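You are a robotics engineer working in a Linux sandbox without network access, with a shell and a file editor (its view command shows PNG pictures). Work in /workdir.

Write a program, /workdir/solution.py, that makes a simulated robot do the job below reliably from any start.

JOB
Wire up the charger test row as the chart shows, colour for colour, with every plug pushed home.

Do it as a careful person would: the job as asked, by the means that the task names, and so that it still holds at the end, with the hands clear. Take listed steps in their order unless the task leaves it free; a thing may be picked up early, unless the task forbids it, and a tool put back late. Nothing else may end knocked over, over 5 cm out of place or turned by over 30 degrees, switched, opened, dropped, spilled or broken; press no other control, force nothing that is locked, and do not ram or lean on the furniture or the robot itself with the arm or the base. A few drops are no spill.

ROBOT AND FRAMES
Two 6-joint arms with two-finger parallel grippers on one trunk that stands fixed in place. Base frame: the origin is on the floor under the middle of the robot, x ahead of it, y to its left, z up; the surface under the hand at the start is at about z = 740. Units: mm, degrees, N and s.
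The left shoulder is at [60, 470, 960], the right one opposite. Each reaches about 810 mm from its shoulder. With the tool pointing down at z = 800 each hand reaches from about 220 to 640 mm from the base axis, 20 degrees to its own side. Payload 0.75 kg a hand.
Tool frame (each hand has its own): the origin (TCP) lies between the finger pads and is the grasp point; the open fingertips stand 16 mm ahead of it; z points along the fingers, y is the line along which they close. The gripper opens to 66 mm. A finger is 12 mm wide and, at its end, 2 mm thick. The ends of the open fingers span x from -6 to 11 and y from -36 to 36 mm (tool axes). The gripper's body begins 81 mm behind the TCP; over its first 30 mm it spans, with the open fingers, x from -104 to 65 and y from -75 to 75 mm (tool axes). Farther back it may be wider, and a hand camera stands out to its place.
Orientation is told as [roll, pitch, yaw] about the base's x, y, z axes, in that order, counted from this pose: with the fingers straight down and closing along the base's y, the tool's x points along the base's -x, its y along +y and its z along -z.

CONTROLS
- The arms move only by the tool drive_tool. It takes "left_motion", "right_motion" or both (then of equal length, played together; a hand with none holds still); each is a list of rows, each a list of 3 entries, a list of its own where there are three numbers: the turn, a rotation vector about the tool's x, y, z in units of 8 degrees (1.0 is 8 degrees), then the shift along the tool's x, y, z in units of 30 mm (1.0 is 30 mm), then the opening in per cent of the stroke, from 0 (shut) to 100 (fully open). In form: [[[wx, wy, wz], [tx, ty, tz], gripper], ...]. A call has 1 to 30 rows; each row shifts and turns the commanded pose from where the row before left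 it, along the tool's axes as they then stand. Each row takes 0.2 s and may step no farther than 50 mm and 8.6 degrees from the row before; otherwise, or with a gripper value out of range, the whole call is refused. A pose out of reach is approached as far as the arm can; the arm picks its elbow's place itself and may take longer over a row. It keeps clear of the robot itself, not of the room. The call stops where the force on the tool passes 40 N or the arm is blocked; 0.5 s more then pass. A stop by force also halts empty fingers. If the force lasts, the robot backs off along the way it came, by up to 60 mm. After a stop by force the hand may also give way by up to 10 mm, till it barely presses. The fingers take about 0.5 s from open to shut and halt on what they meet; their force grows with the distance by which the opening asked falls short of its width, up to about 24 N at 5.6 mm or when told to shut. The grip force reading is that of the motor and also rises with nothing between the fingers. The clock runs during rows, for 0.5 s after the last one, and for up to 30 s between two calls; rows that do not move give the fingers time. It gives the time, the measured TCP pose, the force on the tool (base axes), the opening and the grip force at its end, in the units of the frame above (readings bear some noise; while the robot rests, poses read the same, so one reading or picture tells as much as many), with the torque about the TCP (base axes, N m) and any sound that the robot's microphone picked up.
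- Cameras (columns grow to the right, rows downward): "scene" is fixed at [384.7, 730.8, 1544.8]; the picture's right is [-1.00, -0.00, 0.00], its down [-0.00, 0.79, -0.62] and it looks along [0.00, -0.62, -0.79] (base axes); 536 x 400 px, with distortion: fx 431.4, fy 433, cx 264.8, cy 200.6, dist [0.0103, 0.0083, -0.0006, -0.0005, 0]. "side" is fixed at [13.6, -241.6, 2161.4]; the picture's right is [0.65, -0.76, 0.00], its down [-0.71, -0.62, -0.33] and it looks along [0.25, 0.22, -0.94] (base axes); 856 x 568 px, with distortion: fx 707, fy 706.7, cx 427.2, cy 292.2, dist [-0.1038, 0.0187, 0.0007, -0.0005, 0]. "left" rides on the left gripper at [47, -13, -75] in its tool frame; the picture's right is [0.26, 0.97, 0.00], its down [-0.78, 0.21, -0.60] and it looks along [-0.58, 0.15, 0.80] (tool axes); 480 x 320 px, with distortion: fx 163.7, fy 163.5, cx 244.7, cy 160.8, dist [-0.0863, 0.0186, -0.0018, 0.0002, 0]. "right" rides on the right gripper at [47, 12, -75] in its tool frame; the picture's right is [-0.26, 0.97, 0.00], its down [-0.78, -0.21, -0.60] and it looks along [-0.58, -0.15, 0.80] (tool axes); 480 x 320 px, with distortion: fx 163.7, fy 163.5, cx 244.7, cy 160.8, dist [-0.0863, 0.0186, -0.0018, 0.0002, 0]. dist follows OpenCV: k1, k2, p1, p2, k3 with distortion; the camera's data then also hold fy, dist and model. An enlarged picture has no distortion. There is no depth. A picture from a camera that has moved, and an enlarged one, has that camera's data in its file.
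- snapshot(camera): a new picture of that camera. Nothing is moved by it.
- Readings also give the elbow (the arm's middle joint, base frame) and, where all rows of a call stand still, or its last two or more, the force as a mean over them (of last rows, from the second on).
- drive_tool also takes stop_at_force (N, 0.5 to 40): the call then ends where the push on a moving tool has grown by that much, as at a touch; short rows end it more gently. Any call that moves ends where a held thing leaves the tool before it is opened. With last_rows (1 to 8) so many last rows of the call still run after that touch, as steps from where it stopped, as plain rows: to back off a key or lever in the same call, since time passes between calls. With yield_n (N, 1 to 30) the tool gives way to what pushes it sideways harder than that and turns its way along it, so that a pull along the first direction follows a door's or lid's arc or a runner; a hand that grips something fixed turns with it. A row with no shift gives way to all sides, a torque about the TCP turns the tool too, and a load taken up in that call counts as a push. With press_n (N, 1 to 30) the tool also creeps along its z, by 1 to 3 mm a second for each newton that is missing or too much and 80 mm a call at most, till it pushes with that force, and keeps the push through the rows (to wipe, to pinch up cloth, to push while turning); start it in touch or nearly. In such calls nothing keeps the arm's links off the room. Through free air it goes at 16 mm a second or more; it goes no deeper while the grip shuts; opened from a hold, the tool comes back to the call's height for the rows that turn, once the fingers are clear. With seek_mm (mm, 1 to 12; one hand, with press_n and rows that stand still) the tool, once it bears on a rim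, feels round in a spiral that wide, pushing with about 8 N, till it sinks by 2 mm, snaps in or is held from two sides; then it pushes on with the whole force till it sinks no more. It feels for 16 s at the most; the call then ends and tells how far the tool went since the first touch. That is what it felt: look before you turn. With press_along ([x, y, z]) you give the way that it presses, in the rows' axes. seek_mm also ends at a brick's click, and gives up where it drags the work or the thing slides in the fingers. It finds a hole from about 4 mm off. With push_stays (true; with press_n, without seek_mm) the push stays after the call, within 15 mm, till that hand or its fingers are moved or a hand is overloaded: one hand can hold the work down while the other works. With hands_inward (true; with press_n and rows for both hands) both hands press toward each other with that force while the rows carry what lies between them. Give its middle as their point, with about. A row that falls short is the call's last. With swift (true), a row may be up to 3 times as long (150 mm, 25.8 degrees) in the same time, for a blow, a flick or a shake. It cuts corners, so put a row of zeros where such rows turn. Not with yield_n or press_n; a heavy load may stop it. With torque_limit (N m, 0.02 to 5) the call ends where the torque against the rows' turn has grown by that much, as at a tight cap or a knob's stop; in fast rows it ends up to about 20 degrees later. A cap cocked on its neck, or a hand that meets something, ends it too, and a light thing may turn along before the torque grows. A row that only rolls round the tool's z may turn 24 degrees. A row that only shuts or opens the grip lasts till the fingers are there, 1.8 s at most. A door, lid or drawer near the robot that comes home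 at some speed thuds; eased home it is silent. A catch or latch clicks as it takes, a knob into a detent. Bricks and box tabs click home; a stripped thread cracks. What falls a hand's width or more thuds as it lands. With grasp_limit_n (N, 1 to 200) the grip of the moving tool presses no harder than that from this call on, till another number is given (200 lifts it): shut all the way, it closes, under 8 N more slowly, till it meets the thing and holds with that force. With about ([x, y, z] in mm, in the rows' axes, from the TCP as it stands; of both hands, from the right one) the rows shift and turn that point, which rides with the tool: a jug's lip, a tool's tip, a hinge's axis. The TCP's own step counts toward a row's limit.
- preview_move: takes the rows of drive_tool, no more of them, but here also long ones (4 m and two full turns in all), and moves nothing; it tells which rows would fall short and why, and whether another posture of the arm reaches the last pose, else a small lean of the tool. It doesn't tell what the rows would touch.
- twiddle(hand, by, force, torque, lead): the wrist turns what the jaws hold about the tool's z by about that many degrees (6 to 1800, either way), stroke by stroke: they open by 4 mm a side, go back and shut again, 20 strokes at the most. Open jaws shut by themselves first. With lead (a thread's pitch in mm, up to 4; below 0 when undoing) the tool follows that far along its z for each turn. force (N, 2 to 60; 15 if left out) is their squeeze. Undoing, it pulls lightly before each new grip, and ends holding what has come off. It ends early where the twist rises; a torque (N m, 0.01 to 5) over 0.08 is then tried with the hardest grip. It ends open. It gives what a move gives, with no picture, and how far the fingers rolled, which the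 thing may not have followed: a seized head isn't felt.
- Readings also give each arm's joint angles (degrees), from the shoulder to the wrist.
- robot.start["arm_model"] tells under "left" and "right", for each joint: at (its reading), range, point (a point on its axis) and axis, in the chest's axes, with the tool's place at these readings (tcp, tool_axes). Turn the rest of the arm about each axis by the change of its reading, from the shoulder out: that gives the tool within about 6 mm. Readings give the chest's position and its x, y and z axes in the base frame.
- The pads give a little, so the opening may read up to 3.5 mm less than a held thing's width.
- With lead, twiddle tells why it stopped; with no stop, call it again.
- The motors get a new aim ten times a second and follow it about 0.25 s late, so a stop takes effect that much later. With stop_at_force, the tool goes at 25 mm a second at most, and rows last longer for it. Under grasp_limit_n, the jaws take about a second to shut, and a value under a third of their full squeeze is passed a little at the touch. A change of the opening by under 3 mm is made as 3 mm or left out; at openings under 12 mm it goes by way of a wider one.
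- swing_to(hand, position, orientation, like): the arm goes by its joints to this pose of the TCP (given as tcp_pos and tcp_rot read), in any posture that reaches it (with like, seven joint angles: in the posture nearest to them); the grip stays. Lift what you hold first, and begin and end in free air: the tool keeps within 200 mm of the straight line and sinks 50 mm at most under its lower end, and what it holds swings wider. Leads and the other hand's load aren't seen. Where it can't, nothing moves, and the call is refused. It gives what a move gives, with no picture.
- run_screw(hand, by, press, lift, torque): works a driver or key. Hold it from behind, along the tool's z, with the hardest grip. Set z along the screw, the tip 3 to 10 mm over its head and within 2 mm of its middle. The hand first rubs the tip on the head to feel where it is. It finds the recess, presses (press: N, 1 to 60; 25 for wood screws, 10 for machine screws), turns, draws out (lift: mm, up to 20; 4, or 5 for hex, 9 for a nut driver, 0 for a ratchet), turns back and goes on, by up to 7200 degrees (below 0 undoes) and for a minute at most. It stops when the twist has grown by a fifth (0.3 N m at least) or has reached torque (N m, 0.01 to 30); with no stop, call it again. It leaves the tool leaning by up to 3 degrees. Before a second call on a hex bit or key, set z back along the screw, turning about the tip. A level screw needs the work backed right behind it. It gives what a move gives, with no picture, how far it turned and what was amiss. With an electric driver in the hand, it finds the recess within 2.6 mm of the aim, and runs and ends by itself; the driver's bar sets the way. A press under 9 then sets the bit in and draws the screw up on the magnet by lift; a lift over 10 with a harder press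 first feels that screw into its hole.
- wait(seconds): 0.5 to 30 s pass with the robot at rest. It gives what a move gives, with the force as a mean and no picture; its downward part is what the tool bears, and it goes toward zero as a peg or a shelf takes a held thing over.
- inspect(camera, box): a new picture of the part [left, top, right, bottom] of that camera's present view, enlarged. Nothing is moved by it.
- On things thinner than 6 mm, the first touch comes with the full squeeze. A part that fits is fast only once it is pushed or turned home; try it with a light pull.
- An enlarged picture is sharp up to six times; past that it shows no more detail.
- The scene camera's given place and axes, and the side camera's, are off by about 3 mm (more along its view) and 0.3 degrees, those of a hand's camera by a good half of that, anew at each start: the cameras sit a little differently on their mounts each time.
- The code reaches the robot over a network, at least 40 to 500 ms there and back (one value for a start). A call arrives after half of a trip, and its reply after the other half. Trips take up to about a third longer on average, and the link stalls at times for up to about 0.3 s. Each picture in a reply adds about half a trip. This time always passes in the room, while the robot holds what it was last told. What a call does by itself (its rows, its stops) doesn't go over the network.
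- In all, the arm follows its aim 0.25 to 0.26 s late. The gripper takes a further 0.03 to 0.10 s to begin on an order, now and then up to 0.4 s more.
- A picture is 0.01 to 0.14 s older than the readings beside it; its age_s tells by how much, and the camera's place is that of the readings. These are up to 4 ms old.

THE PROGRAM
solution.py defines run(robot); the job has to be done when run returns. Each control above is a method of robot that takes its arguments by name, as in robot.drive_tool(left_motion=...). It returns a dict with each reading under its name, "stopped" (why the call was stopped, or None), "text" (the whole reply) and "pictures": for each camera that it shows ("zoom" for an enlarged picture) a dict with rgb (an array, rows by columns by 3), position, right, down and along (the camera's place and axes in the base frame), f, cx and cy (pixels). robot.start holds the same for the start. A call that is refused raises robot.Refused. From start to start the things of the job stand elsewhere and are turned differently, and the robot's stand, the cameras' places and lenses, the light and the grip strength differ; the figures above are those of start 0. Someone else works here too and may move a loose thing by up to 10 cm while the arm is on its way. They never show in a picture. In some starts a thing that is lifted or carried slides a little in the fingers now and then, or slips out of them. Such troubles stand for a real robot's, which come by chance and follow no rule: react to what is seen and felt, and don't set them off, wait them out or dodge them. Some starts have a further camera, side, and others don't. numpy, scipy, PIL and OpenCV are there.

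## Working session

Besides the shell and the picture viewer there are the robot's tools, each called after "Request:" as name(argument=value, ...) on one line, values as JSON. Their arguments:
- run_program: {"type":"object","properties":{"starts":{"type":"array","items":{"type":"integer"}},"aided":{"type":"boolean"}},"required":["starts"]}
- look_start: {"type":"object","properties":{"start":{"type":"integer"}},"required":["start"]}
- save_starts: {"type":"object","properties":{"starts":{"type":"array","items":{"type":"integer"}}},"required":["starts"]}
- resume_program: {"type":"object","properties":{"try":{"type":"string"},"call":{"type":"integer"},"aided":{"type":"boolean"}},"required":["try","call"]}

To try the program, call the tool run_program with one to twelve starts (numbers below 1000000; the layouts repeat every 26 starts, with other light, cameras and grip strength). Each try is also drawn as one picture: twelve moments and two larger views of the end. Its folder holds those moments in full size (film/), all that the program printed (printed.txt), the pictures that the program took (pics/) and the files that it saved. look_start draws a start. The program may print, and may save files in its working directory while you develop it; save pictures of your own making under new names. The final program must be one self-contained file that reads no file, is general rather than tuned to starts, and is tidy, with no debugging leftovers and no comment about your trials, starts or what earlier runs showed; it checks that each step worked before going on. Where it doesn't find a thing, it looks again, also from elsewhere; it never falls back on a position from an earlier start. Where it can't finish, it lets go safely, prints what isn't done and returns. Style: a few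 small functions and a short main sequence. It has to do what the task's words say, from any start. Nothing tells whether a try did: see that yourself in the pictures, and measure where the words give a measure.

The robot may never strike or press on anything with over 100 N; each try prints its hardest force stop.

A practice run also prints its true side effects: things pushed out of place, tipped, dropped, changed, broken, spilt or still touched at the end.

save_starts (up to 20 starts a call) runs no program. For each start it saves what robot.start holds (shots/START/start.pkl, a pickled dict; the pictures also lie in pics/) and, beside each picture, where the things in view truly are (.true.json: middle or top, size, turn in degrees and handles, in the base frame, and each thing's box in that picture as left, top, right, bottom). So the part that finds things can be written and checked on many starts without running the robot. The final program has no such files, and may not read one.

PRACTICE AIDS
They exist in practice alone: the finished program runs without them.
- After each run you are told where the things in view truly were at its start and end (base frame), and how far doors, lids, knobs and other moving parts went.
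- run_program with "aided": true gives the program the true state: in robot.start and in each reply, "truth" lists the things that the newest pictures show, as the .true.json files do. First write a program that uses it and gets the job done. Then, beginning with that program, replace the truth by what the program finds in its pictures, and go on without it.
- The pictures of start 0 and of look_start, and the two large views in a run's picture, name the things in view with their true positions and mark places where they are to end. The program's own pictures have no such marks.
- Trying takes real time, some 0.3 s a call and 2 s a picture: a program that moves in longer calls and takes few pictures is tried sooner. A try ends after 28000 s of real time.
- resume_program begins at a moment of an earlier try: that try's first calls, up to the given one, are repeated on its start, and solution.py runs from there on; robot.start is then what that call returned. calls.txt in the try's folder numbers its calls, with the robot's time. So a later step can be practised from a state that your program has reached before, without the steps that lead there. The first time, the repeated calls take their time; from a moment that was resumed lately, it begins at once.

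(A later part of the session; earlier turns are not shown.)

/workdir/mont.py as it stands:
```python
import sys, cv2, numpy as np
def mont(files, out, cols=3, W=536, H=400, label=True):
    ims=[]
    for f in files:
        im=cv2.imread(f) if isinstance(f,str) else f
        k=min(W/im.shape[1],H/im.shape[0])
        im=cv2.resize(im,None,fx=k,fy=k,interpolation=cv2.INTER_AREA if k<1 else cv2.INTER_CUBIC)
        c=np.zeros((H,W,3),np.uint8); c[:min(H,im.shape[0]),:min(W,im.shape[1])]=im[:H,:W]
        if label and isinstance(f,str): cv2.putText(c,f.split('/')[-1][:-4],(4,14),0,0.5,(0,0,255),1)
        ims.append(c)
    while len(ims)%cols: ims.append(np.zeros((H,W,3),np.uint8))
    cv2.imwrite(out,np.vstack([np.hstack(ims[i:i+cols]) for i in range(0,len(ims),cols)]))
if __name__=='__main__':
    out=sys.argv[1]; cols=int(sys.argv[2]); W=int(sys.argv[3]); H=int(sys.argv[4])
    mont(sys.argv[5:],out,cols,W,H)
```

View /tmp/m.png

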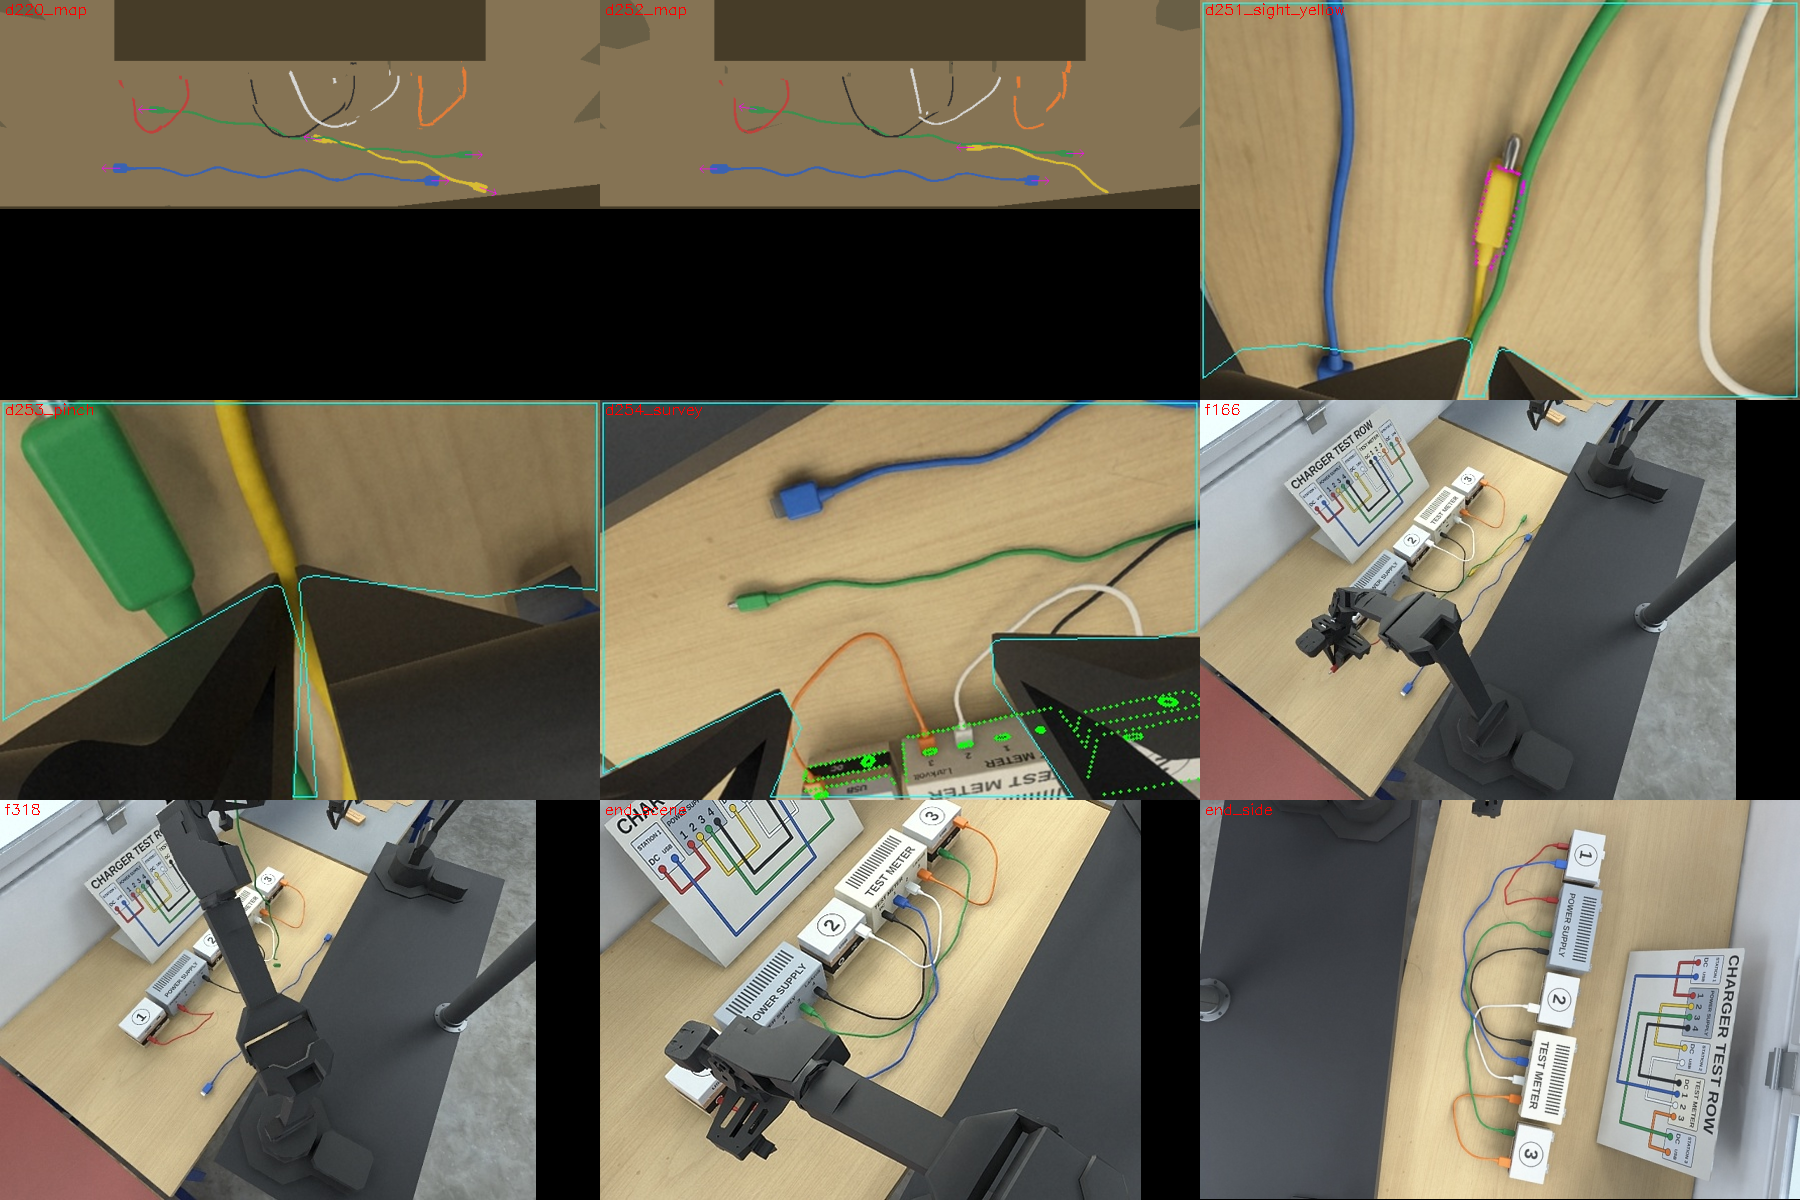

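```bash
cd /workdir && R=runs/041_start114; sed -n '1070,1128p' $R/o.txt | grep -v -E "^    (l|g) " | cut -c1-130 | head -60; python3 mont.py /tmp/m.png 3 600 400 $R/d292_* $R/d295_* $R/d296_* $R/d299_* $R/d617_* $R/d618_*; grep -n "def overhangs" -B1 -A12 src/vision.py;  grep -n "def lost_end" -A14 src/vision.py
```

```text
  HEARD pop left 2050.1
STOP left stopped in row 7 (left hand): the force on the tool passed its limit at 40 N (the readings are from after the stop); the
  SETBACK stopped in row 7 (left hand): the force on the tool passed its limit at 40 N (the readings are from after the stop); the
  lay down [-100.     0.     7.8] [ 0.  0. 30.] twist 0.020081289930459434
  lowered [-0.93  0.42 -0.11] [ 3.63 -1.    1.63]
  lagging [ 7.   -7.05 18.75]
  lagging [ 7.   -6.65 18.15]
    [d291]
  look [-22.  346.   29.9] left
    [d292]
CHECK red (0.0, 346.0, 29.9) 43 0.83 [-2.56 -1.33  4.2 ] [-18.9   2.4   4.3]
  look [-14.  346.   29.9] left
    [d293]
CHECK red (0.0, 346.0, 29.9) 48 0.89 [-2.19 -1.31  1.27] [-22.    2.1   4.4]
LOST red (0.0, 346.0, 29.9) -2.4
  look [-22.  159.5  33.9] left
    [d294]
CHECK red (0.0, 219.5, 33.9) 46 0.85 [-2.96 -2.31  0.85] [20.4 -2.2  2.8]
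  look [-14.  219.5  33.9] left
    [d295]
CHECK red (0.0, 219.5, 33.9) 30 0.54 [-0.27 -0.05 -1.08] [-0.2  1.   1.7]
LOST red (0.0, 219.5, 33.9) -1.3
CHECK black (0.0, 99.5, 33.9) 53 1.0 [ 0.15  0.58 -0.71] [-3.5  1.3 -1.3]
  look [-22. -27.  68.] left
    [d296]
CHECK white (0.0, -27.0, 68.0) 49 0.91 [ 0.41 -0.04  0.06] [ 0.3  2.  -0.4]
  look [ -22.   -166.17   33.9 ] right
    [d297]
CHECK black (0.0, -99.5, 33.9) 52 1.0 [ 0.06  0.23 -0.73] [2.3 1.3 0.7]
CHECK white (0.0, -179.5, 33.9) 52 0.93 [-0.04 -0.75 -1.05] [ 1.6 -0.7 -0.2]
CHECK orange (0.0, -219.5, 33.9) 55 0.98 [ 0.18 -1.1  -1.09] [-1.   0.4 -1.1]
  look [ -22. -346.   68.] right
    [d298]
CHECK orange (0.0, -346.0, 68.0) 47 0.84 [-0.21  0.2  -1.09] [-0.5 -1.  -1.2]
JOB red (0.0, 219.5, 33.9) [-14.3 219.5  32.8] [-0.2  1.   1.7] None try 3 t 2093.4 call 1170
  plan insert left 0.54 (20, 0) lies -0.2 clutter 0 0
  sight red [-11.4 220.8  23.6] [ 2.4 -4.3  2.1] 48 0.94 merit 17.7 under 16.6
    [d299]
  lowered [-0.14 -1.03 -0.57] [0.58 0.32 2.77]
    p [12.  0.  0.] [11.87  2.23 -8.91] [-27.2   8.2  11.1] 10.9
STOP left stopped in row 1 (left hand): the force on the tool passed its limit at 40 N (the readings are from after the stop); the
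  EASED [ 4.3 -1.6  2. ]
    p [20.  0.  0.] [11.95  2.33 -9.16] [ 4.3 -1.6  2. ] 10.8
STOP left stopped in row 3 (left hand): the force on the tool passed its limit at 40 N (the readings are from after the stop); the
  EASED [-32.6   7.8   0.8]
    p [25.  0.  0.] [12.33  2.28 -9.31] [-32.6   7.8   0.8] 10.8
    p [27.  0.  0.] [13.03  2.14 -9.16] [-28.8   4.9   9.2] 10.9
STOP left stopped in row 2 (left hand): the force on the tool passed its limit at 40 N (the readings are from after the stop); the
  EASED [-33.2   4.4   8.6]
    p [31.  0.  0.] [13.46  2.02 -9.44] [-33.2   4.4   8.6] 10.8
STOP left stopped in row 3 (left hand): the force on the tool passed its limit at 40 N (the readings are from after the stop); the
STOP left stopped in row 4 (left hand): the force on the tool passed its limit at 40 N (the readings are from after the stop); the
RESEATED red (0.0, 219.5, 33.9)
JOB red (0.0, 346.0, 29.9) [-15.4 344.7  31.2] [-22.    2.1   4.4] None try 2 t 2133.3 call 1195
386-
387:    def overhangs(self, colour):
388-        return (self.traced(colour) & self.brink).any()
389-
390-    def touches(self, colour, other):
391-        return (cv2.dilate(np.uint8(self.traced(colour)), np.ones((5, 5))) & self.traced(other)).sum() > 3
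392-
393-    def cord_pieces(self, colour):
394-        """Poses of straight pieces of a lead's cord."""
395-        own, pieces = self.own(colour), []
396-        depth = cv2.distanceTransform(np.uint8(own), cv2.DIST_L2, 3)
397-        for point in self.POINTS[own & (depth == cv2.dilate(depth, np.ones((3, 3)))) & (depth < 3)]:
398-            if all(distance(point, other[:3, 3]) > 15 for other in pieces):
399-                places = [(*point[:2], yaw) for yaw in range(-90, 90, 6)]
405:    def lost_end(self, colour, start):
406-        """Where a lead whose plug can't be made out most likely ends: at a doubtful patch, or far from a start."""
407-        doubtful = [place for name, place in self.mistaken if name == colour]
408-        points = [piece[:3, 3] for piece in self.cord_pieces(colour)] + [np.array(CHART[colour][0])]
409-        return doubtful[0] if doubtful else max(points, key=lambda point: distance(point, start))
```

View /tmp/m.png

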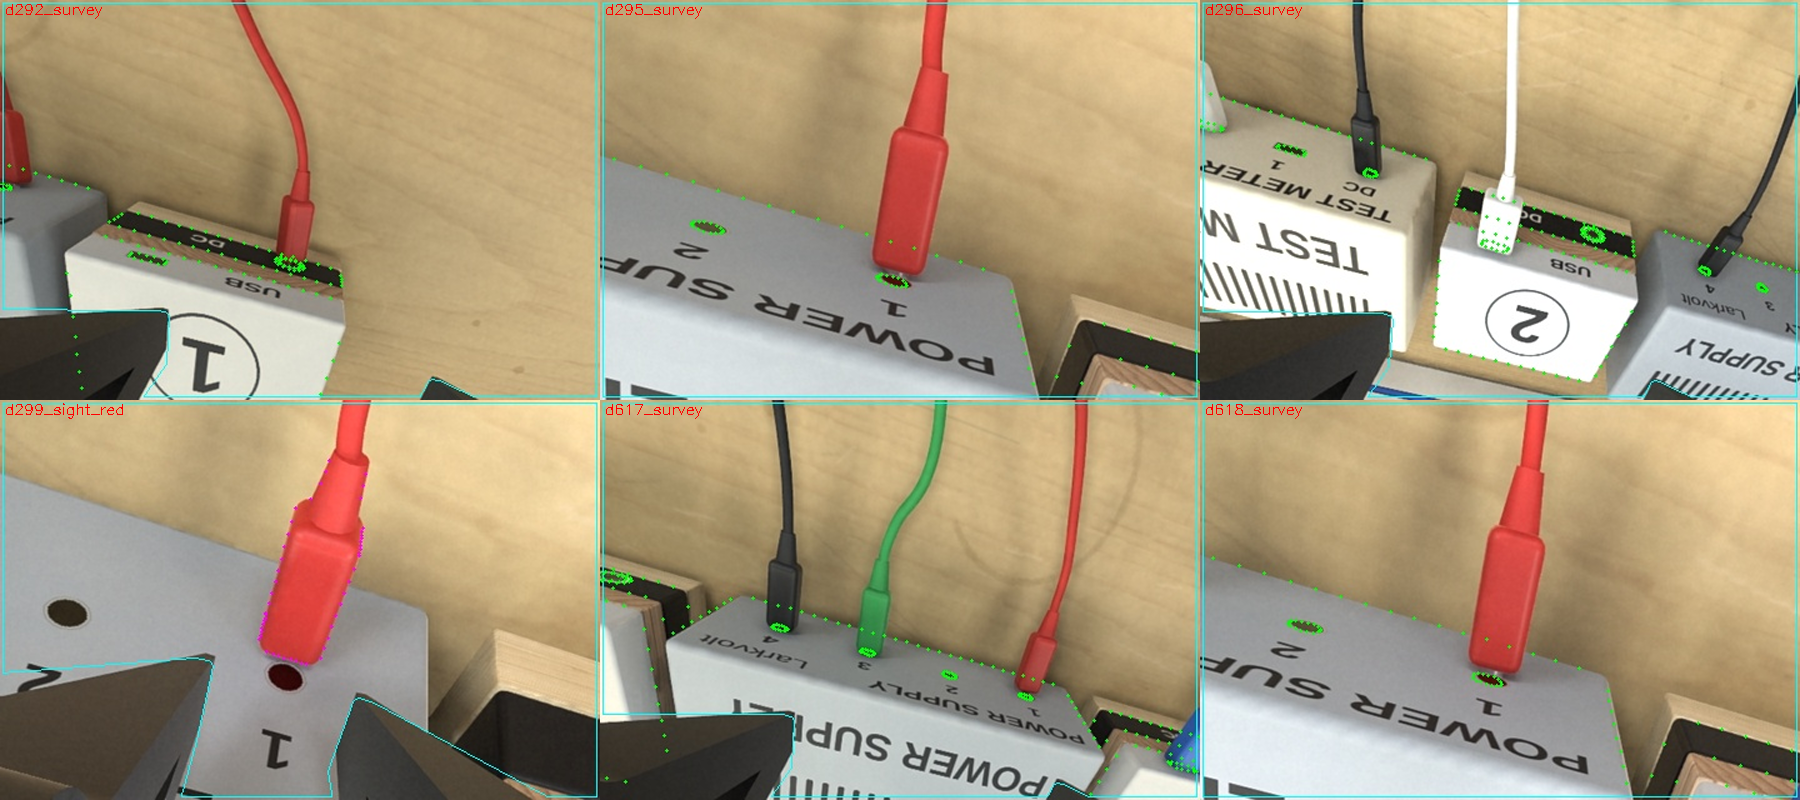

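```bash
cd /workdir && R=runs/041_start106; grep -n -E "^JOB|^HOME|^RESEAT|^LOST|SETBACK|thud|FORCED|pop|  plan|ONWARD|  tug|no tug|lay down|FAILED" $R/o.txt | sed -n '/JOB white/,$p' | cut -c1-135 | awk '/JOB/{printf "\n"} {printf "%s ", $0}' | sed -E 's/ +/ /g; s/[0-9]+:(  )?//2g; s/\(0.0, //; s/call [0-9]+//' | cut -c1-330 | head -60
```

```text
1023:JOB white -179.5, 33.9) [-197.2 345.8 6. ] [ 0. 0. 90.] ('HOIST', 'left', '[-180. -246.3 6. ] [ 0. 0. -90.]') tr  plan stage left 0.01 (20, 0) lies -0.2 clutter 0 0  lay down [-180. -120. 8.] [ -0. 0. -60.] twist -1.2431039932190373  SETBACK outer the hand is held back 
1078:JOB white -179.5, 33.9) [-180.8 -120.8 6. ] [ 0. 0. -50.] None try 1 t 1840.6   plan insert right 0.28 (30, 0) lies 2.4 clutter 0 0 HOME white (0.0, -179.5, 33.9) 
1124:JOB white -27.0, 68.0) [-188.2 63.8 6. ] [ 0. 0. 100.] None try 0 t 1911.2   plan insert right 0.06 (30, 0) lies 0.4 clutter 0 0  FAILED  lay down [-160. -100. 10.1] [ -0. 0. -90.] twist 0.8740206260999202 
1308:JOB white -27.0, 68.0) [-155.2 -96.8 6. ] [ 0. 0. -30.] None try 1 t 2162.9   plan insert right 2.06 (30, -9) lies -19.5 clutter 0 0  FAILED  lay down [-160. -160. 7.5] [ -0. 0. -60.] twist 1.2158887716055062 
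1418:JOB white -27.0, 68.0) [-168.2 -116.2 6. ] [ 0. 0. -10.] None try 2 t 2308.5   plan stage right 0.12 (20, -12) lies -20.3 clutter 0 0  ONWARD stage 20 [-160. -160. 6.] [ 0. 0. -60.]  lay down [-160. -160. 7.5] [ -0. 0. -60.] twist -0.41723897844016733 
1445:JOB white -27.0, 68.0) [-177.2 -122.8 6. ] [ 0. 0. -10.] None try 3 t 2351.0   plan stage right 0.13 (20, -12) lies -20.0 clutter 0 0  ONWARD stage 20 [-160. -160. 6.] [ 0. 0. -60.]  lay down [-160. -160. 8.2] [ -0. 0. -60.] twist 1.2383205369431636 
1476:JOB white -27.0, 68.0) [-172.8 -116.2 6. ] [ 0. 0. -10.] None try 4 t 2399.7   plan stage right 0.21 (20, -12) lies -17.8 clutter 0 0  ONWARD stage 20 [-160. -160. 6.] [ 0. 0. -60.]  lay down [-160. -160. 7.5] [ 0. 0. -60.] twist 3.8306339802986855 
1507:JOB white -27.0, 68.0) [-174.8 -116.2 6. ] [ 0. 0. -10.] None try 5 t 2447.4   plan stage right 0.18 (20, -12) lies -18.5 clutter 0 0  ONWARD stage 20 [-160. -160. 6.] [ 0. 0. -60.]  lay down [-160. -160. 7.5] [ -0. 0. -60.] twist 0.4304115786335956 
1535:JOB white -27.0, 68.0) [-175.8 -119.2 6. ] [ 0. 0. -10.] None try 6 t 2491.2   plan stage right 0.19 (20, -12) lies -18.2 clutter 0 0  ONWARD stage 20 [-160. -160. 6.] [ 0. 0. -60.]  lay down [-160. -160. 7.5] [ 0. 0. -60.] twist -0.15651215681816666 
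1564:JOB white -27.0, 68.0) [ -13. -179.5 33.9] [0. 0. 0.] ('HOIST', 'right', '[-193.4 45.4 6. ] [ 0. 0. 110.]') try 7  plan stage right 0.48 (20, 0) lies 0.0 clutter 0 0  HEARD pop right 2548.5  lay down [-180. 120. 7.5] [ 0. -0. 90.] twist 2.5811539290067316 
1627:JOB white -27.0, 68.0) [-174.8 72.8 6. ] [ 0. 0. 100.] None try 8 t 2641.5   plan stage left 0.02 (20, 0) lies -0.5 clutter 0 0  ONWARD insert 39 [-180. 120. 6.] [ 0. 0. 90.]  SETBACK no way to the socket with this hold  lay down [-180. 140. 11.3] [ 0. 0. 60.] twist 5.35621670814416 
1694:JOB white -179.5, 33.9) [ -99.8 -143.2 6. ] [ 0. 0. -100.] None try 2 t 2754.2   plan stage right 0.15 (20, 0) lies 0.2 clutter 13 0  ONWARD insert 20 [-160. -200. 6.] [ 0. 0. -90.] HOME white (0.0, -179.5, 33.9) 
1755:JOB white -27.0, 68.0) [-201.8 39.8 6. ] [ 0. 0. 90.] None try 9 t 2836.1   plan stage right 0.02 (20, 0) lies -0.6 clutter 0 0  ONWARD stage 20 [-160. -160. 6.] [ 0. 0. -60.]  lay down [-160. -160. 7.5] [ -0. 0. -60.] twist -0.09223221519047797 
1779:JOB white -27.0, 68.0) [-172.2 -129.8 6. ] [ 0. 0. 10.] None try 10 t 2874.0   plan stage right 0.43 (20, 0) lies -12.9 clutter 0 0  ONWARD stage 20 [-160. -160. 6.] [ 0. 0. -60.]  lay down [-160. -160. 9.7] [ -0. 0. -60.] twist 2.469723057322284 
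1806:JOB white -27.0, 68.0) [-174.2 -131.2 6. ] [ 0. 0. 10.] None try 11 t 2913.7   plan stage right 0.37 (20, -12) lies -13.0 clutter 0 0  SETBACK outer the plug is not as it was 
1813:JOB white -27.0, 68.0) [-173.2 -131.2 6. ] [ 0. 0. 10.] None try 12 t 2925.3   plan stage right 0.34 (20, -12) lies -13.8 clutter 0 0  ONWARD stage 20 [-160. -160. 6.] [ 0. 0. -60.]  lay down [-160. -160. 7.5] [ -0. 0. -60.] twist 2.0214771730891243 
1840:JOB white -27.0, 68.0) [-173.2 -126.8 6. ] [ 0. 0. 10.] None try 13 t 2964.6   plan stage right 0.35 (20, -12) lies -13.6 clutter 0 0  ONWARD stage 20 [-160. -180. 6.] [ 0. 0. -60.]  lay down [-160. -180. 7.6] [ -0. 0. -60.] twist -0.10373998234472026 
1871:JOB white -27.0, 68.0) [-178.8 -137.2 6. ] [ 0. 0. 10.] None try 14 t 3012.7   plan stage right 0.61 (5, -12) lies -13.1 clutter 0 0  ONWARD stage 5 [-160. -180. 6.] [ 0. 0. -60.]  lay down [-160. -180. 7.5] [ 0. -0. -60.] twist -0.17967738113947007 
1900:JOB white -27.0, 68.0) [ -13. -179.5 33.9] [0. 0. 0.] ('HOIST', 'right', '[-193.4 45.4 6. ] [ 0. 0. 110.]') try 1  plan stage right 0.48 (20, 0) lies 0.0 clutter 1 0  HEARD pop right 3072.8  lay down [-180. 120. 7.5] [ 0. -0. 90.] twist 2.6446048316083477 
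1963:JOB blue 292.0, 68.0) [-240.8 422.8 6. ] [ 0. 0. 90.] None try 0 t 3160.7   plan insert left 0.48 (25, 0) lies 0.9 clutter 0 0 HOME blue (0.0, 292.0, 68.0) 
2019:JOB blue -139.5, 33.9) [-248.2 -203.2 6. ] [ 0. 0. -70.] None try 0 t 3244.5   plan stage right 3.24 (20, -22) lies -2.1 clutter 0 0  ONWARD insert 20 [-160. -140. 6.] [0. 0. 0.]  FAILED  lay down [-160. -160. 7.5] [ -0. 0. -90.] twist -0.06122536669347767 
2214:JOB blue -139.5, 33.9) [-157.2 -159.2 6. ] [ 0. 0. 120.] None try 1 t 3509.8   plan insert right 1.54 (30, 0) lies -0.1 clutter 5 0 HOME blue (0.0, -139.5, 33.9) 
2306:JOB green 139.5, 33.9) [-114.8 -311.2 6. ] [ 0. 0. -80.] ('HOIST', 'right', '[-165. 201.5 6. ] [ 0. 0. 90.]') tr  plan stage right 0.01 (20, 0) lies 0.3 clutter 0 0  lay down [-200. 120. 7.5] [ 0. -0. 90.] twist -0.3467276577303551 
2357:JOB green 139.5, 33.9) [-200.2 116.2 6. ] [ 0. 0. 90.] None try 1 t 3750.8   plan insert left 0.13 (30, 0) lies 1.8 clutter 0 0 HOME green (0.0, 139.5, 33.9) 
2400:JOB green -292.0, 29.9) [-182.2 -413.2 6. ] [ 0. 0. -90.] None try 0 t 3812.3   plan insert right 0.68 (30, 0) lies -0.2 clutter 0 0 HOME green (0.0, -292.0, 29.9) 
2481:JOB white -179.5, 33.9) [-155.2 83.2 6. ] [ 0. 0. 60.] ('HOIST', 'left', '[-180. -226.3 6. ] [ 0. 0. -90.]') tr  plan stage left 0.3 (20, 0) lies -8.9 clutter 12 2  lay down [-100. -20. 7.5] [0. 0. 0.] twist -0.12489081210031827 
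2543:JOB white -179.5, 33.9) [-92.2 -27.8 6. ] [ 0. 0. -10.] None try 4 t 4064.0   plan insert right 0.05 (30, 0) lies -0.2 clutter 0 0 HOME white (0.0, -179.5, 33.9) 
2586:JOB white -27.0, 68.0) [-218.2 -29.2 6. ] [ 0. 0. 50.] None try 16 t 4124.4   plan stage left 0.37 (5, 0) lies -3.5 clutter 2 0  ONWARD insert 39 [-120. 0. 6.] [ 0. 0. -0.]  SETBACK no way to the socket with this hold  lay down [-100. -20. 9.9] [0. 0. 0.] twist 3.495738943756592 
2631:JOB white -27.0, 68.0) [-104.2 -21.8 6. ] [0. 0. 0.] None try 17 t 4193.4   plan stage right 0.26 (5, 0) lies 0.4 clutter 0 0  ONWARD stage 5 [-120. 20. 6.] [ 0. 0. 30.]  lay down [-120. 20. 9.1] [ 0. 0. 30.] twist 0.9025228155486928 
2658:JOB white -27.0, 68.0) [-112.2 14.2 6. ] [ 0. 0. -120.] None try 18 t 4246.2   plan insert left 2.59 (39, 14) lies 29.7 clutter 0 0  SETBACK outer the fingers are empty 
2672:JOB white -27.0, 68.0) [-100.2 -8.2 6. ] [ 0. 0. -100.] None try 19 t 4286.3   plan stage left 0.8 (20, 0) lies -8.7 clutter 3 1  tug white [-119.2 -75.8 2.2] [ 0. 0. -66.] right 0.5272103051344553 by [ 30. -51.96 0. ] 
2690:JOB white -27.0, 68.0) [-98.2 -42.8 6. ] [ 0. 0. -110.] None try 20 t 4322.2   plan stage right 1.58 (20, -12) lies -26.4 clutter 0 0  ONWARD stage 20 [-140. -160. 6.] [ 0. 0. -60.]  lay down [-140. -160. 8.8] [ 0. -0. -60.] twist -3.3007739696003 
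2718:JOB white -27.0, 68.0) [-141.8 -137.8 6. ] [ 0. 0. -70.] None try 21 t 4375.6   plan insert left 2.48 (39, -12) lies -25.2 clutter 0 0 HOME white (0.0, -27.0, 68.0) FORCED (0.0, -292.0, 29.9) FORCED (0.0, -292.0, 29.9) LOST green (0.0, -292.0, 29.9) -0.3 
2815:JOB green -292.0, 29.9) [ -13.3 -291.1 31.1] [-8.5 0.3 -1.4] None try 1 t 4506.6   plan insert right 1.4 (30, -4) lies -8.5 clutter 0 0 RESEATED green (0.0, -292.0, 29.9) FORCED (0.0, -292.0, 29.9) FORCED (0.0, -292.0, 29.9) LOST green (0.0, -292.0, 29.9) 0.2 
2868:JOB green -292.0, 29.9) [ -12.8 -290.9 29.6] [ 0.2 -0.4 -1.5] None try 2 t 4558.6   plan stage right 0.81 (20, -12) lies 0.2 clutter 12 0  HEARD pop right 4578.6  lay down [-120. -360. 7.5] [ -0. 0. -60.] twist -0.9443601132849437 
2916:JOB green -292.0, 29.9) [-13. 139.5 33.9] [0. 0. 0.] ('HOIST', 'left', '[-182.9 -212.1 6. ] [ 0. 0. -100.]') try 3  plan stage left 0.13 (20, 0) lies 0.0 clutter 0 0  HEARD pop left 4639.4  lay down [-180. -140. 10.3] [ -0. 0. -60.] twist -0.6323646480958018 
2975:JOB green -292.0, 29.9) [-178.8 -134.8 6. ] [ 0. 0. -120.] None try 4 t 4718.0   plan insert right 1.96 (30, -16) lies -33.4 clutter 6 0 HOME green (0.0, -292.0, 29.9) 
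3022:JOB green 139.5, 33.9) [-126.8 263.2 6. ] [ 0. 0. 90.] None try 2 t 4799.7   plan stage left 0.09 (20, 0) lies 2.6 clutter 20 33  tug green [ -71.2 -141.8 2.2] [ 0. 0. -60.] right 10.843522376654029 by [-40. -69.28 0. ]  HEARD pop right 4830.7 LOST white (0.0, -179.5, 33.9) False 
3073:JOB green 139.5, 33.9) [-121.8 206.8 6. ] [ 0. 0. 80.] None try 3 t 4873.1   plan stage left 0.17 (20, 0) lies 5.2 clutter 15 20  tug green [-113.2 -170.2 2.2] [ 0. 0. -66.] right 2.2630569140116377 by [-103.92 -60. 0. ]  HEARD pop right 4901.9 LOST white (0.0, -27.0, 68.0) False 
3122:JOB green 139.5, 33.9) [-140.2 151.8 6. ] [ 0. 0. 90.] None try 4 t 4947.4   plan stage left 0.04 (20, 0) lies 1.2 clutter 25 41  tug green [-156.8 26.2 2.2] [ 0. 0. 72.] left 0.32763446370760596 by [-70.71 -70.71 0. ] 
3151:JOB green 139.5, 33.9) [-140.2 50.2 6. ] [ 0. 0. 40.] None try 5 t 5000.8   plan stage left 0.15 (20, 0) lies -4.5 clutter 18 0  lay down [-100. 120. 8.3] [0. 0. 0.] twist 1.7449902433167352 
3182:JOB green 139.5, 33.9) [-99.8 123.8 6. ] [ 0. 0. 20.] None try 6 t 5056.1   plan insert left 0.08 (30, 0) lies 0.8 clutter 0 0 HOME green (0.0, 139.5, 33.9) 
3257:JOB white -179.5, 33.9) [-65.2 -71.2 6. ] [ 0. 0. -80.] ('HOIST', 'left', '[-180. -226.3 6. ] [ 0. 0. -90.]') tr  plan stage left 1.93 (35, 12) lies -26.5 clutter 2 0  lay down [-100. -140. 7.5] [ -0. -0. -60.] twist 2.666079418270101 
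3319:JOB white -179.5, 33.9) [-123.8 -147.8 6. ] [ 0. 0. 70.] None try 6 t 5280.4   plan insert right 1.98 (20, -19) lies -38.9 clutter 7 4  FAILED  lay down [-120. -300. 13.5] [ -0. 0. -60.] twist 0.723268055300224 
3469:JOB white -179.5, 33.9) [-111.8 -291.8 6. ] [ 0. 0. -20.] None try 7 t 5498.2   plan insert right 2.44 (30, -17) lies -35.1 clutter 0 0 HOME white (0.0, -179.5, 33.9) 
3560:JOB white -27.0, 68.0) [-173.2 32.8 6. ] [ 0. 0. 60.] None try 22 t 5621.3   plan stage right 0.01 (20, 0) lies -0.2 clutter 0 1  ONWARD stage 20 [-100. -100. 6.] [ 0. 0. -30.]  lay down [-100. -100. 11.4] [ 0. 0. -30.] twist 7.6786276419719 
3585:JOB white -27.0, 68.0) [ -13. -179.5 33.9] [0. 0. 0.] ('HOIST', 'right', '[-180. 66.3 6. ] [ 0. 0. 90.]') try 23 t  plan stage right 0.48 (20, 0) lies 0.0 clutter 6 2  HEARD pop right 5684.4  lay down [-200. 120. 8.1] [ 0. -0. 90.] twist -0.20860949067497359 
3653:JOB white -179.5, 33.9) [-248.2 -197.2 6. ] [ 0. 0. -80.] None try 8 t 5773.3   plan turn right 6.56 (10, 32) lies 89.5 clutter 0 0  lay down [-220. -380. 17.9] [ 16.8 0. -90. ] twist -61.77959650760195 
3696:JOB white -179.5, 33.9) [-221.2 -394.2 6. ] [ 0. 0. 80.] None try 9 t 5862.4   plan turn right 6.96 (0, 32) lies 89.5 clutter 0 0  lay down [-140. -340. 17.7] [ 13. 0. -30.] twist -57.99102682745913 
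3758:JOB white -179.5, 33.9) [-136.2 -337.8 6. ] [ 0. 0. -20.] None try 10 t 5982.4   plan insert right 2.35 (25, 0) lies 0.3 clutter 0 0  SETBACK outer the plug is not as it was 
3765:JOB white -179.5, 33.9) [-136.8 -344.2 6. ] [ 0. 0. -10.] None try 11 t 5994.1  
3768:JOB white -27.0, 68.0) [-249.2 -203.8 6. ] [ 0. 0. 10.] None try 24 t 5995.3   plan stage right 0.01 (20, 0) lies 0.3 clutter 0 0  ONWARD stage 20 [-200. 120. 6.] [ 0. 0. 90.]  lay down [-200. 120. 7.5] [-0. -0. 90.] twist -0.04687647108842441 
3817:JOB white -179.5, 33.9) [-243.8 -24.2 6. ] [ 0. 0. -60.] ('HOIST', 'left', '[-180. -226.3 6. ] [ 0. 0. -90.]')  plan stage left 0.5 (5, 0) lies 2.6 clutter 0 0  lay down [-180. -40. 10.7] [ -0. 0. -60.] twist 0.6532925006289503 
3874:JOB white -179.5, 33.9) [-199.8 57.8 6. ] [ 0. 0. -60.] ('HOIST', 'left', '[-180. -226.3 6. ] [ 0. 0. -90.]')  plan stage left 0.06 (20, -12) lies -22.1 clutter 0 0  lay down [-180. -40. 7.5] [ -0. 0. -60.] twist -3.825834189427354 
3934:JOB white -179.5, 33.9) [-185.2 -34.8 6. ] [ 0. 0. 30.] ('HOIST', 'left', '[-180. -226.3 6. ] [ 0. 0. -90.]') tr  plan turn right 7.81 (0, 24) lies -50.7 clutter 0 0  lay down [-180. -20. 20.1] [-30.9 0. 60. ] twist 75.89704980384795 
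3984:JOB white -179.5, 33.9) [-174.8 -21.8 6. ] [ 0. 0. 70.] None try 14 t 6396.0   plan insert right 2.1 (20, 0) lies -0.9 clutter 0 0 HOME white (0.0, -179.5, 33.9) 
4061:JOB white -27.0, 68.0) [-225.8 33.8 6. ] [ 0. 0. 160.] None try 25 t 6491.4   plan stage right 0.18 (20, -22) lies -49.4 clutter 0 0  ONWARD stage 20 [-180. 20. 6.] [ 0. 0. 90.]  lay down [-100. 0. 7.5] [0. 0. 0.] twist 0.8099211246322682 
```

```bash
cd /workdir && R=runs/041_start106; sed -n '1124,1418p' $R/o.txt | grep -v -E "^    (l|g) |look |lowered" | cut -c1-140 | head -110; grep -c FAILED runs/03[79]*/o.txt runs/04*/o.txt | grep -v ":0"
```

```text
JOB white (0.0, -27.0, 68.0) [-188.2   63.8    6. ] [  0.   0. 100.] None try 0 t 1911.2 call 1244
  sight white [-189.8   63.3    5.4] [  0.4   4.7 100. ] 54 1.0 merit 34.1 under -1.6
    [d334]
  plan insert right 0.06 (30, 0) lies 0.4 clutter 0 0
  sight white [-190.1   62.9    5.3] [  0.7   3.  100.2] 47 0.9 merit 31.3 under -1.4
    [d335]
  held white [-4.2  1.2 13.4] [179.6 -28.7 179.8] 12 0.67 merit 4.6 open 16.9 moved [ 1.39  1.87  1.9  -1.23 -1.11  0.27]
    [d336]
  insert cost 0.01713028511386104 roll 0
  held white [-4.3  1.2 13.5] [179.8 -29.8 179.5] 12 0.63 merit 6.2 open 16.9 moved [ 0.19  0.05 -0.01  0.06  1.12  0.31]
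  socket 11 0.79 [-0.14  0.11  0.12]
    [d337]
    p [6. 0. 0.] [ 0.58  0.12 -0.65] [-7.9 -4.9  1.4] 16.8
  entered [ 0.58  0.12 -0.65]
  held white [-3.8  0.4 13.4] [178.2 -27.4 179.8] 13 0.72 merit 5.3 open 16.8 moved [-0.52 -0.71 -0.14 -1.43 -2.42 -0.3 ]
  socket 11 1.0 [-0.26 -0.21 -0.04]
    [d338]
    p [6. 0. 0.] [ 1.4   0.88 -0.14] [-15.2 -14.2   2.7] 16.8
  entered [ 1.4   0.88 -0.14]
  held white [-3.7  0.9 12.5] [179.4 -24.4 179.8] 13 0.65 merit 5.7 open 16.8 moved [-0.48  0.48  0.79  1.19 -3.03 -0.09]
  socket 14 1.0 [-0.44 -0.05 -0.07]
    [d339]
    p [6. 0. 0.] [-0.68 -2.56 -4.05] [-14.4 -14.6   3.5] 16.8
  entered [-0.68 -2.56 -4.05]
  held white [-3.7  0.9 12.5] [179.  -23.8 179.9] 12 0.6 merit 5.5 open 16.8 moved [-0.02 -0.06 -0.01 -0.33 -0.52 -0.03]
  socket 14 1.0 [-0.59 -0.01  0.  ]
    [d340]
    p [6. 0. 0.] [-0.68 -1.3  -4.27] [-9.3 -3.7  2.5] 16.8
  entered [-0.68 -1.3  -4.27]
  held white [-3.8  0.8 12.6] [179.2 -23.7 179.8] 12 0.6 merit 5.6 open 16.8 moved [ 0.06 -0.04 -0.05  0.1  -0.12  0.06]
  socket 11 0.79 [-0.34 -0.15 -0.22]
    [d341]
    p [6. 0. 0.] [-0.33  0.71 -0.66] [-15.9 -13.9   2.8] 16.8
  entered [-0.33  0.71 -0.66]
  held white [-3.8  0.8 12.6] [179.2 -23.6 179.8] 12 0.63 merit 5.9 open 16.8 moved [ 0.08 -0.03 -0.06  0.04 -0.09 -0.03]
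  socket 14 1.0 [-0.59 -0.22 -0.11]
    [d342]
    p [6. 0. 0.] [-0.67 -1.06 -3.25] [-15.2 -10.3   3.3] 16.8
  entered [-0.67 -1.06 -3.25]
  FAILED
  lay down [-160.  -100.    10.1] [ -0.   0. -90.] twist 0.8740206260999202
    [d343]
    [d344]
    [d345]
    [d346]
    [d347]
JOB white (0.0, -27.0, 68.0) [-155.2  -96.8    6. ] [  0.   0. -30.] None try 1 t 2162.9 call 1433
  sight white [-160.1  -94.1    7.7] [-19.5  -0.2 -29.1] 38 0.7 merit 18.2 under -0.5
    [d348]
  plan insert right 2.06 (30, -9) lies -19.5 clutter 0 0
  sight white [-159.2  -94.7    7.7] [-20.7   0.1 -29.3] 37 0.73 merit 20.7 under -0.6
    [d349]
  held white [ 0.3 -0.1 19.8] [-178.8  -33.8 -180. ] 18 0.69 merit 9.2 open 16.8 moved [ 0.69  0.   -0.23 12.76  2.85  0.55]
    [d350]
  settle [-160.3  -93.9    6. ] [  0.    0.  -29.1] twist -1.2205527366137687 step [ 1.44 -0.1  -4.93  1.21  3.73 -0.04]
    p [-0. -0. -4.] [-0.09 -0.3  -0.5 ] [-3.9 -7.6  6.8] 17.6
    p [-0. -0. -7.] [-0.06 -0.23 -1.08] [-0.7 -5.2 11.1] 17.9
    p [ -0.  -0. -10.] [-1.07 -1.15 -4.94] [-3.5 -6.7 10.4] 17.8
    p [ -0.  -0. -13.] [-0.91 -1.16 -4.85] [ -5.8 -13.2  18.7] 17.7
  held white [-3.4 -0.6 17.8] [ 178.7  -30.6 -179.4] 19 0.54 merit 7.2 open 16.8 moved [ 2.17 -0.45 -0.45 -1.66  0.27 -0.43]
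    [d351]
  insert cost 0.03259849022374747 roll 0
  held white [-3.7 -0.7 18.4] [ 177.   -30.2 -179.3] 24 0.69 merit 8.2 open 16.8 moved [ 0.58 -0.12 -0.32 -1.61 -0.41 -0.09]
  socket 14 1.0 [-0.45 -0.14  0.03]
    [d352]
    p [6. 0. 0.] [4.38 1.04 4.39] [-6.3  2.5  0.9] 16.8
  entered [4.38 1.04 4.39]
    p [12.  0.  0.] [4.41 1.06 4.68] [-18.1  -8.6   0.2] 16.8
    p [16.  0.  0.] [4.46 1.22 4.68] [-29.  -19.1   1.1] 16.8
    p [20.  0.  0.] [4.47 1.27 4.55] [-27.1  -8.5   1.6] 16.8
    p [23.  0.  0.] [4.47 1.36 4.55] [-29.   -9.3   2. ] 16.8
    p [25.  0.  0.] [4.56 1.42 4.55] [-22.1   4.7  -3.8] 16.8
    p [27.  0.  0.] [4.64 1.32 4.63] [-33.5 -12.7  -0.7] 16.8
    p [29.  0.  0.] [4.55 1.49 4.58] [-26.3   2.2  -4.6] 16.8
    p [31.  0.  0.] [4.63 1.43 4.73] [-26.8   1.8   3.5] 16.8
  EASED [-30.7  -5.4  -5.5]
    p [33.  0.  0.] [4.76 1.62 5.23] [-30.7  -5.4  -5.5] 16.8
    p [35.  0.  0.] [4.71 1.59 5.33] [-31.   -0.4   3. ] 16.8
  held white [-4.1 -1.  19.6] [179.  -30.9 179.6] 21 0.6 merit 7.4 open 16.8 moved [ 0.99 -0.23 -0.87  1.38  0.65  0.97]
  socket 14 1.0 [-0.47 -0.14 -0.04]
    [d353]
    p [6. 0. 0.] [ 5.56 -1.74 -0.14] [-8.5 -4.5  2.6] 16.8
  entered [ 5.56 -1.74 -0.14]
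    p [12.  0.  0.] [ 5.55 -1.71 -0.24] [-13.3  -1.1   1.5] 16.8
    p [16.  0.  0.] [ 5.78 -1.31 -0.39] [-22.  -10.5   1.3] 16.8
    p [20.  0.  0.] [ 6.09 -0.98 -0.96] [-25.9 -12.    1.1] 16.8
    p [23.  0.  0.] [ 8.07 -0.88 -1.23] [-24.8  -7.1  -0.6] 16.8
    p [25.  0.  0.] [ 8.35 -0.79 -0.76] [-30.9 -11.9  -6.3] 16.9
    p [27.  0.  0.] [ 8.54 -0.91 -0.28] [-21.2   6.3   5.2] 16.8
    p [29.  0.  0.] [ 8.52 -0.64 -0.37] [-30.4  -8.1  -4.6] 16.8
    p [31.  0.  0.] [ 8.53 -0.8  -0.28] [-26.5   1.    4.2] 16.8
  EASED [-22.1   6.   -2.4]
    p [33.  0.  0.] [ 8.84 -0.54  0.59] [-22.1   6.   -2.4] 16.8
  EASED [-26.3   2.5   4.3]
    p [35.  0.  0.] [ 8.94 -0.56  0.59] [-26.3   2.5   4.3] 16.8
  FAILED
  lay down [-160.  -160.     7.5] [ -0.   0. -60.] twist 1.2158887716055062
    [d354]
    [d355]
    [d356]
    [d357]
    [d358]
JOB white (0.0, -27.0, 68.0) [-168.2 -116.2    6. ] [  0.   0. -10.] None try 2 t 2308.5 call 1549
runs/037_start85/o.txt:1
runs/037_start86/o.txt:1
runs/037_start87/o.txt:1
runs/037_start89/o.txt:6
runs/039_start89/o.txt:1
runs/039_start91/o.txt:2
runs/039_start96/o.txt:1
runs/040_start101/o.txt:2
runs/040_start102/o.txt:2
runs/040_start103/o.txt:1
runs/040_start106/o.txt:1
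runs/040_start107/o.txt:2
runs/041_start106/o.txt:4
runs/041_start112/o.txt:1
runs/041_start113/o.txt:1
runs/041_start117/o.txt:1
runs/041_start120/o.txt:1
runs/041_start121/o.txt:2
```

```bash
cd /workdir && R=runs/041_start106; python3 mont.py /tmp/m.png 3 600 400 $R/d336_* $R/d337_* $R/d339_* $R/d342_* $R/d352_* $R/d353_*; for f in runs/039*/o.txt runs/04*/o.txt; do awk -v f=$f '/^JOB/{j=$2" "$4} /FAILED/{print substr(f,6,12), j}' $f; done | awk '{print $2,$3}' | sort | uniq -c | sort -rn
```

```text
      6 white -27.0,
      4 black 99.5,
      3 white -179.5,
      2 yellow 27.0,
      2 yellow 179.5,
      2 orange -219.5,
      2 blue -139.5,
      1 green 139.5,
```

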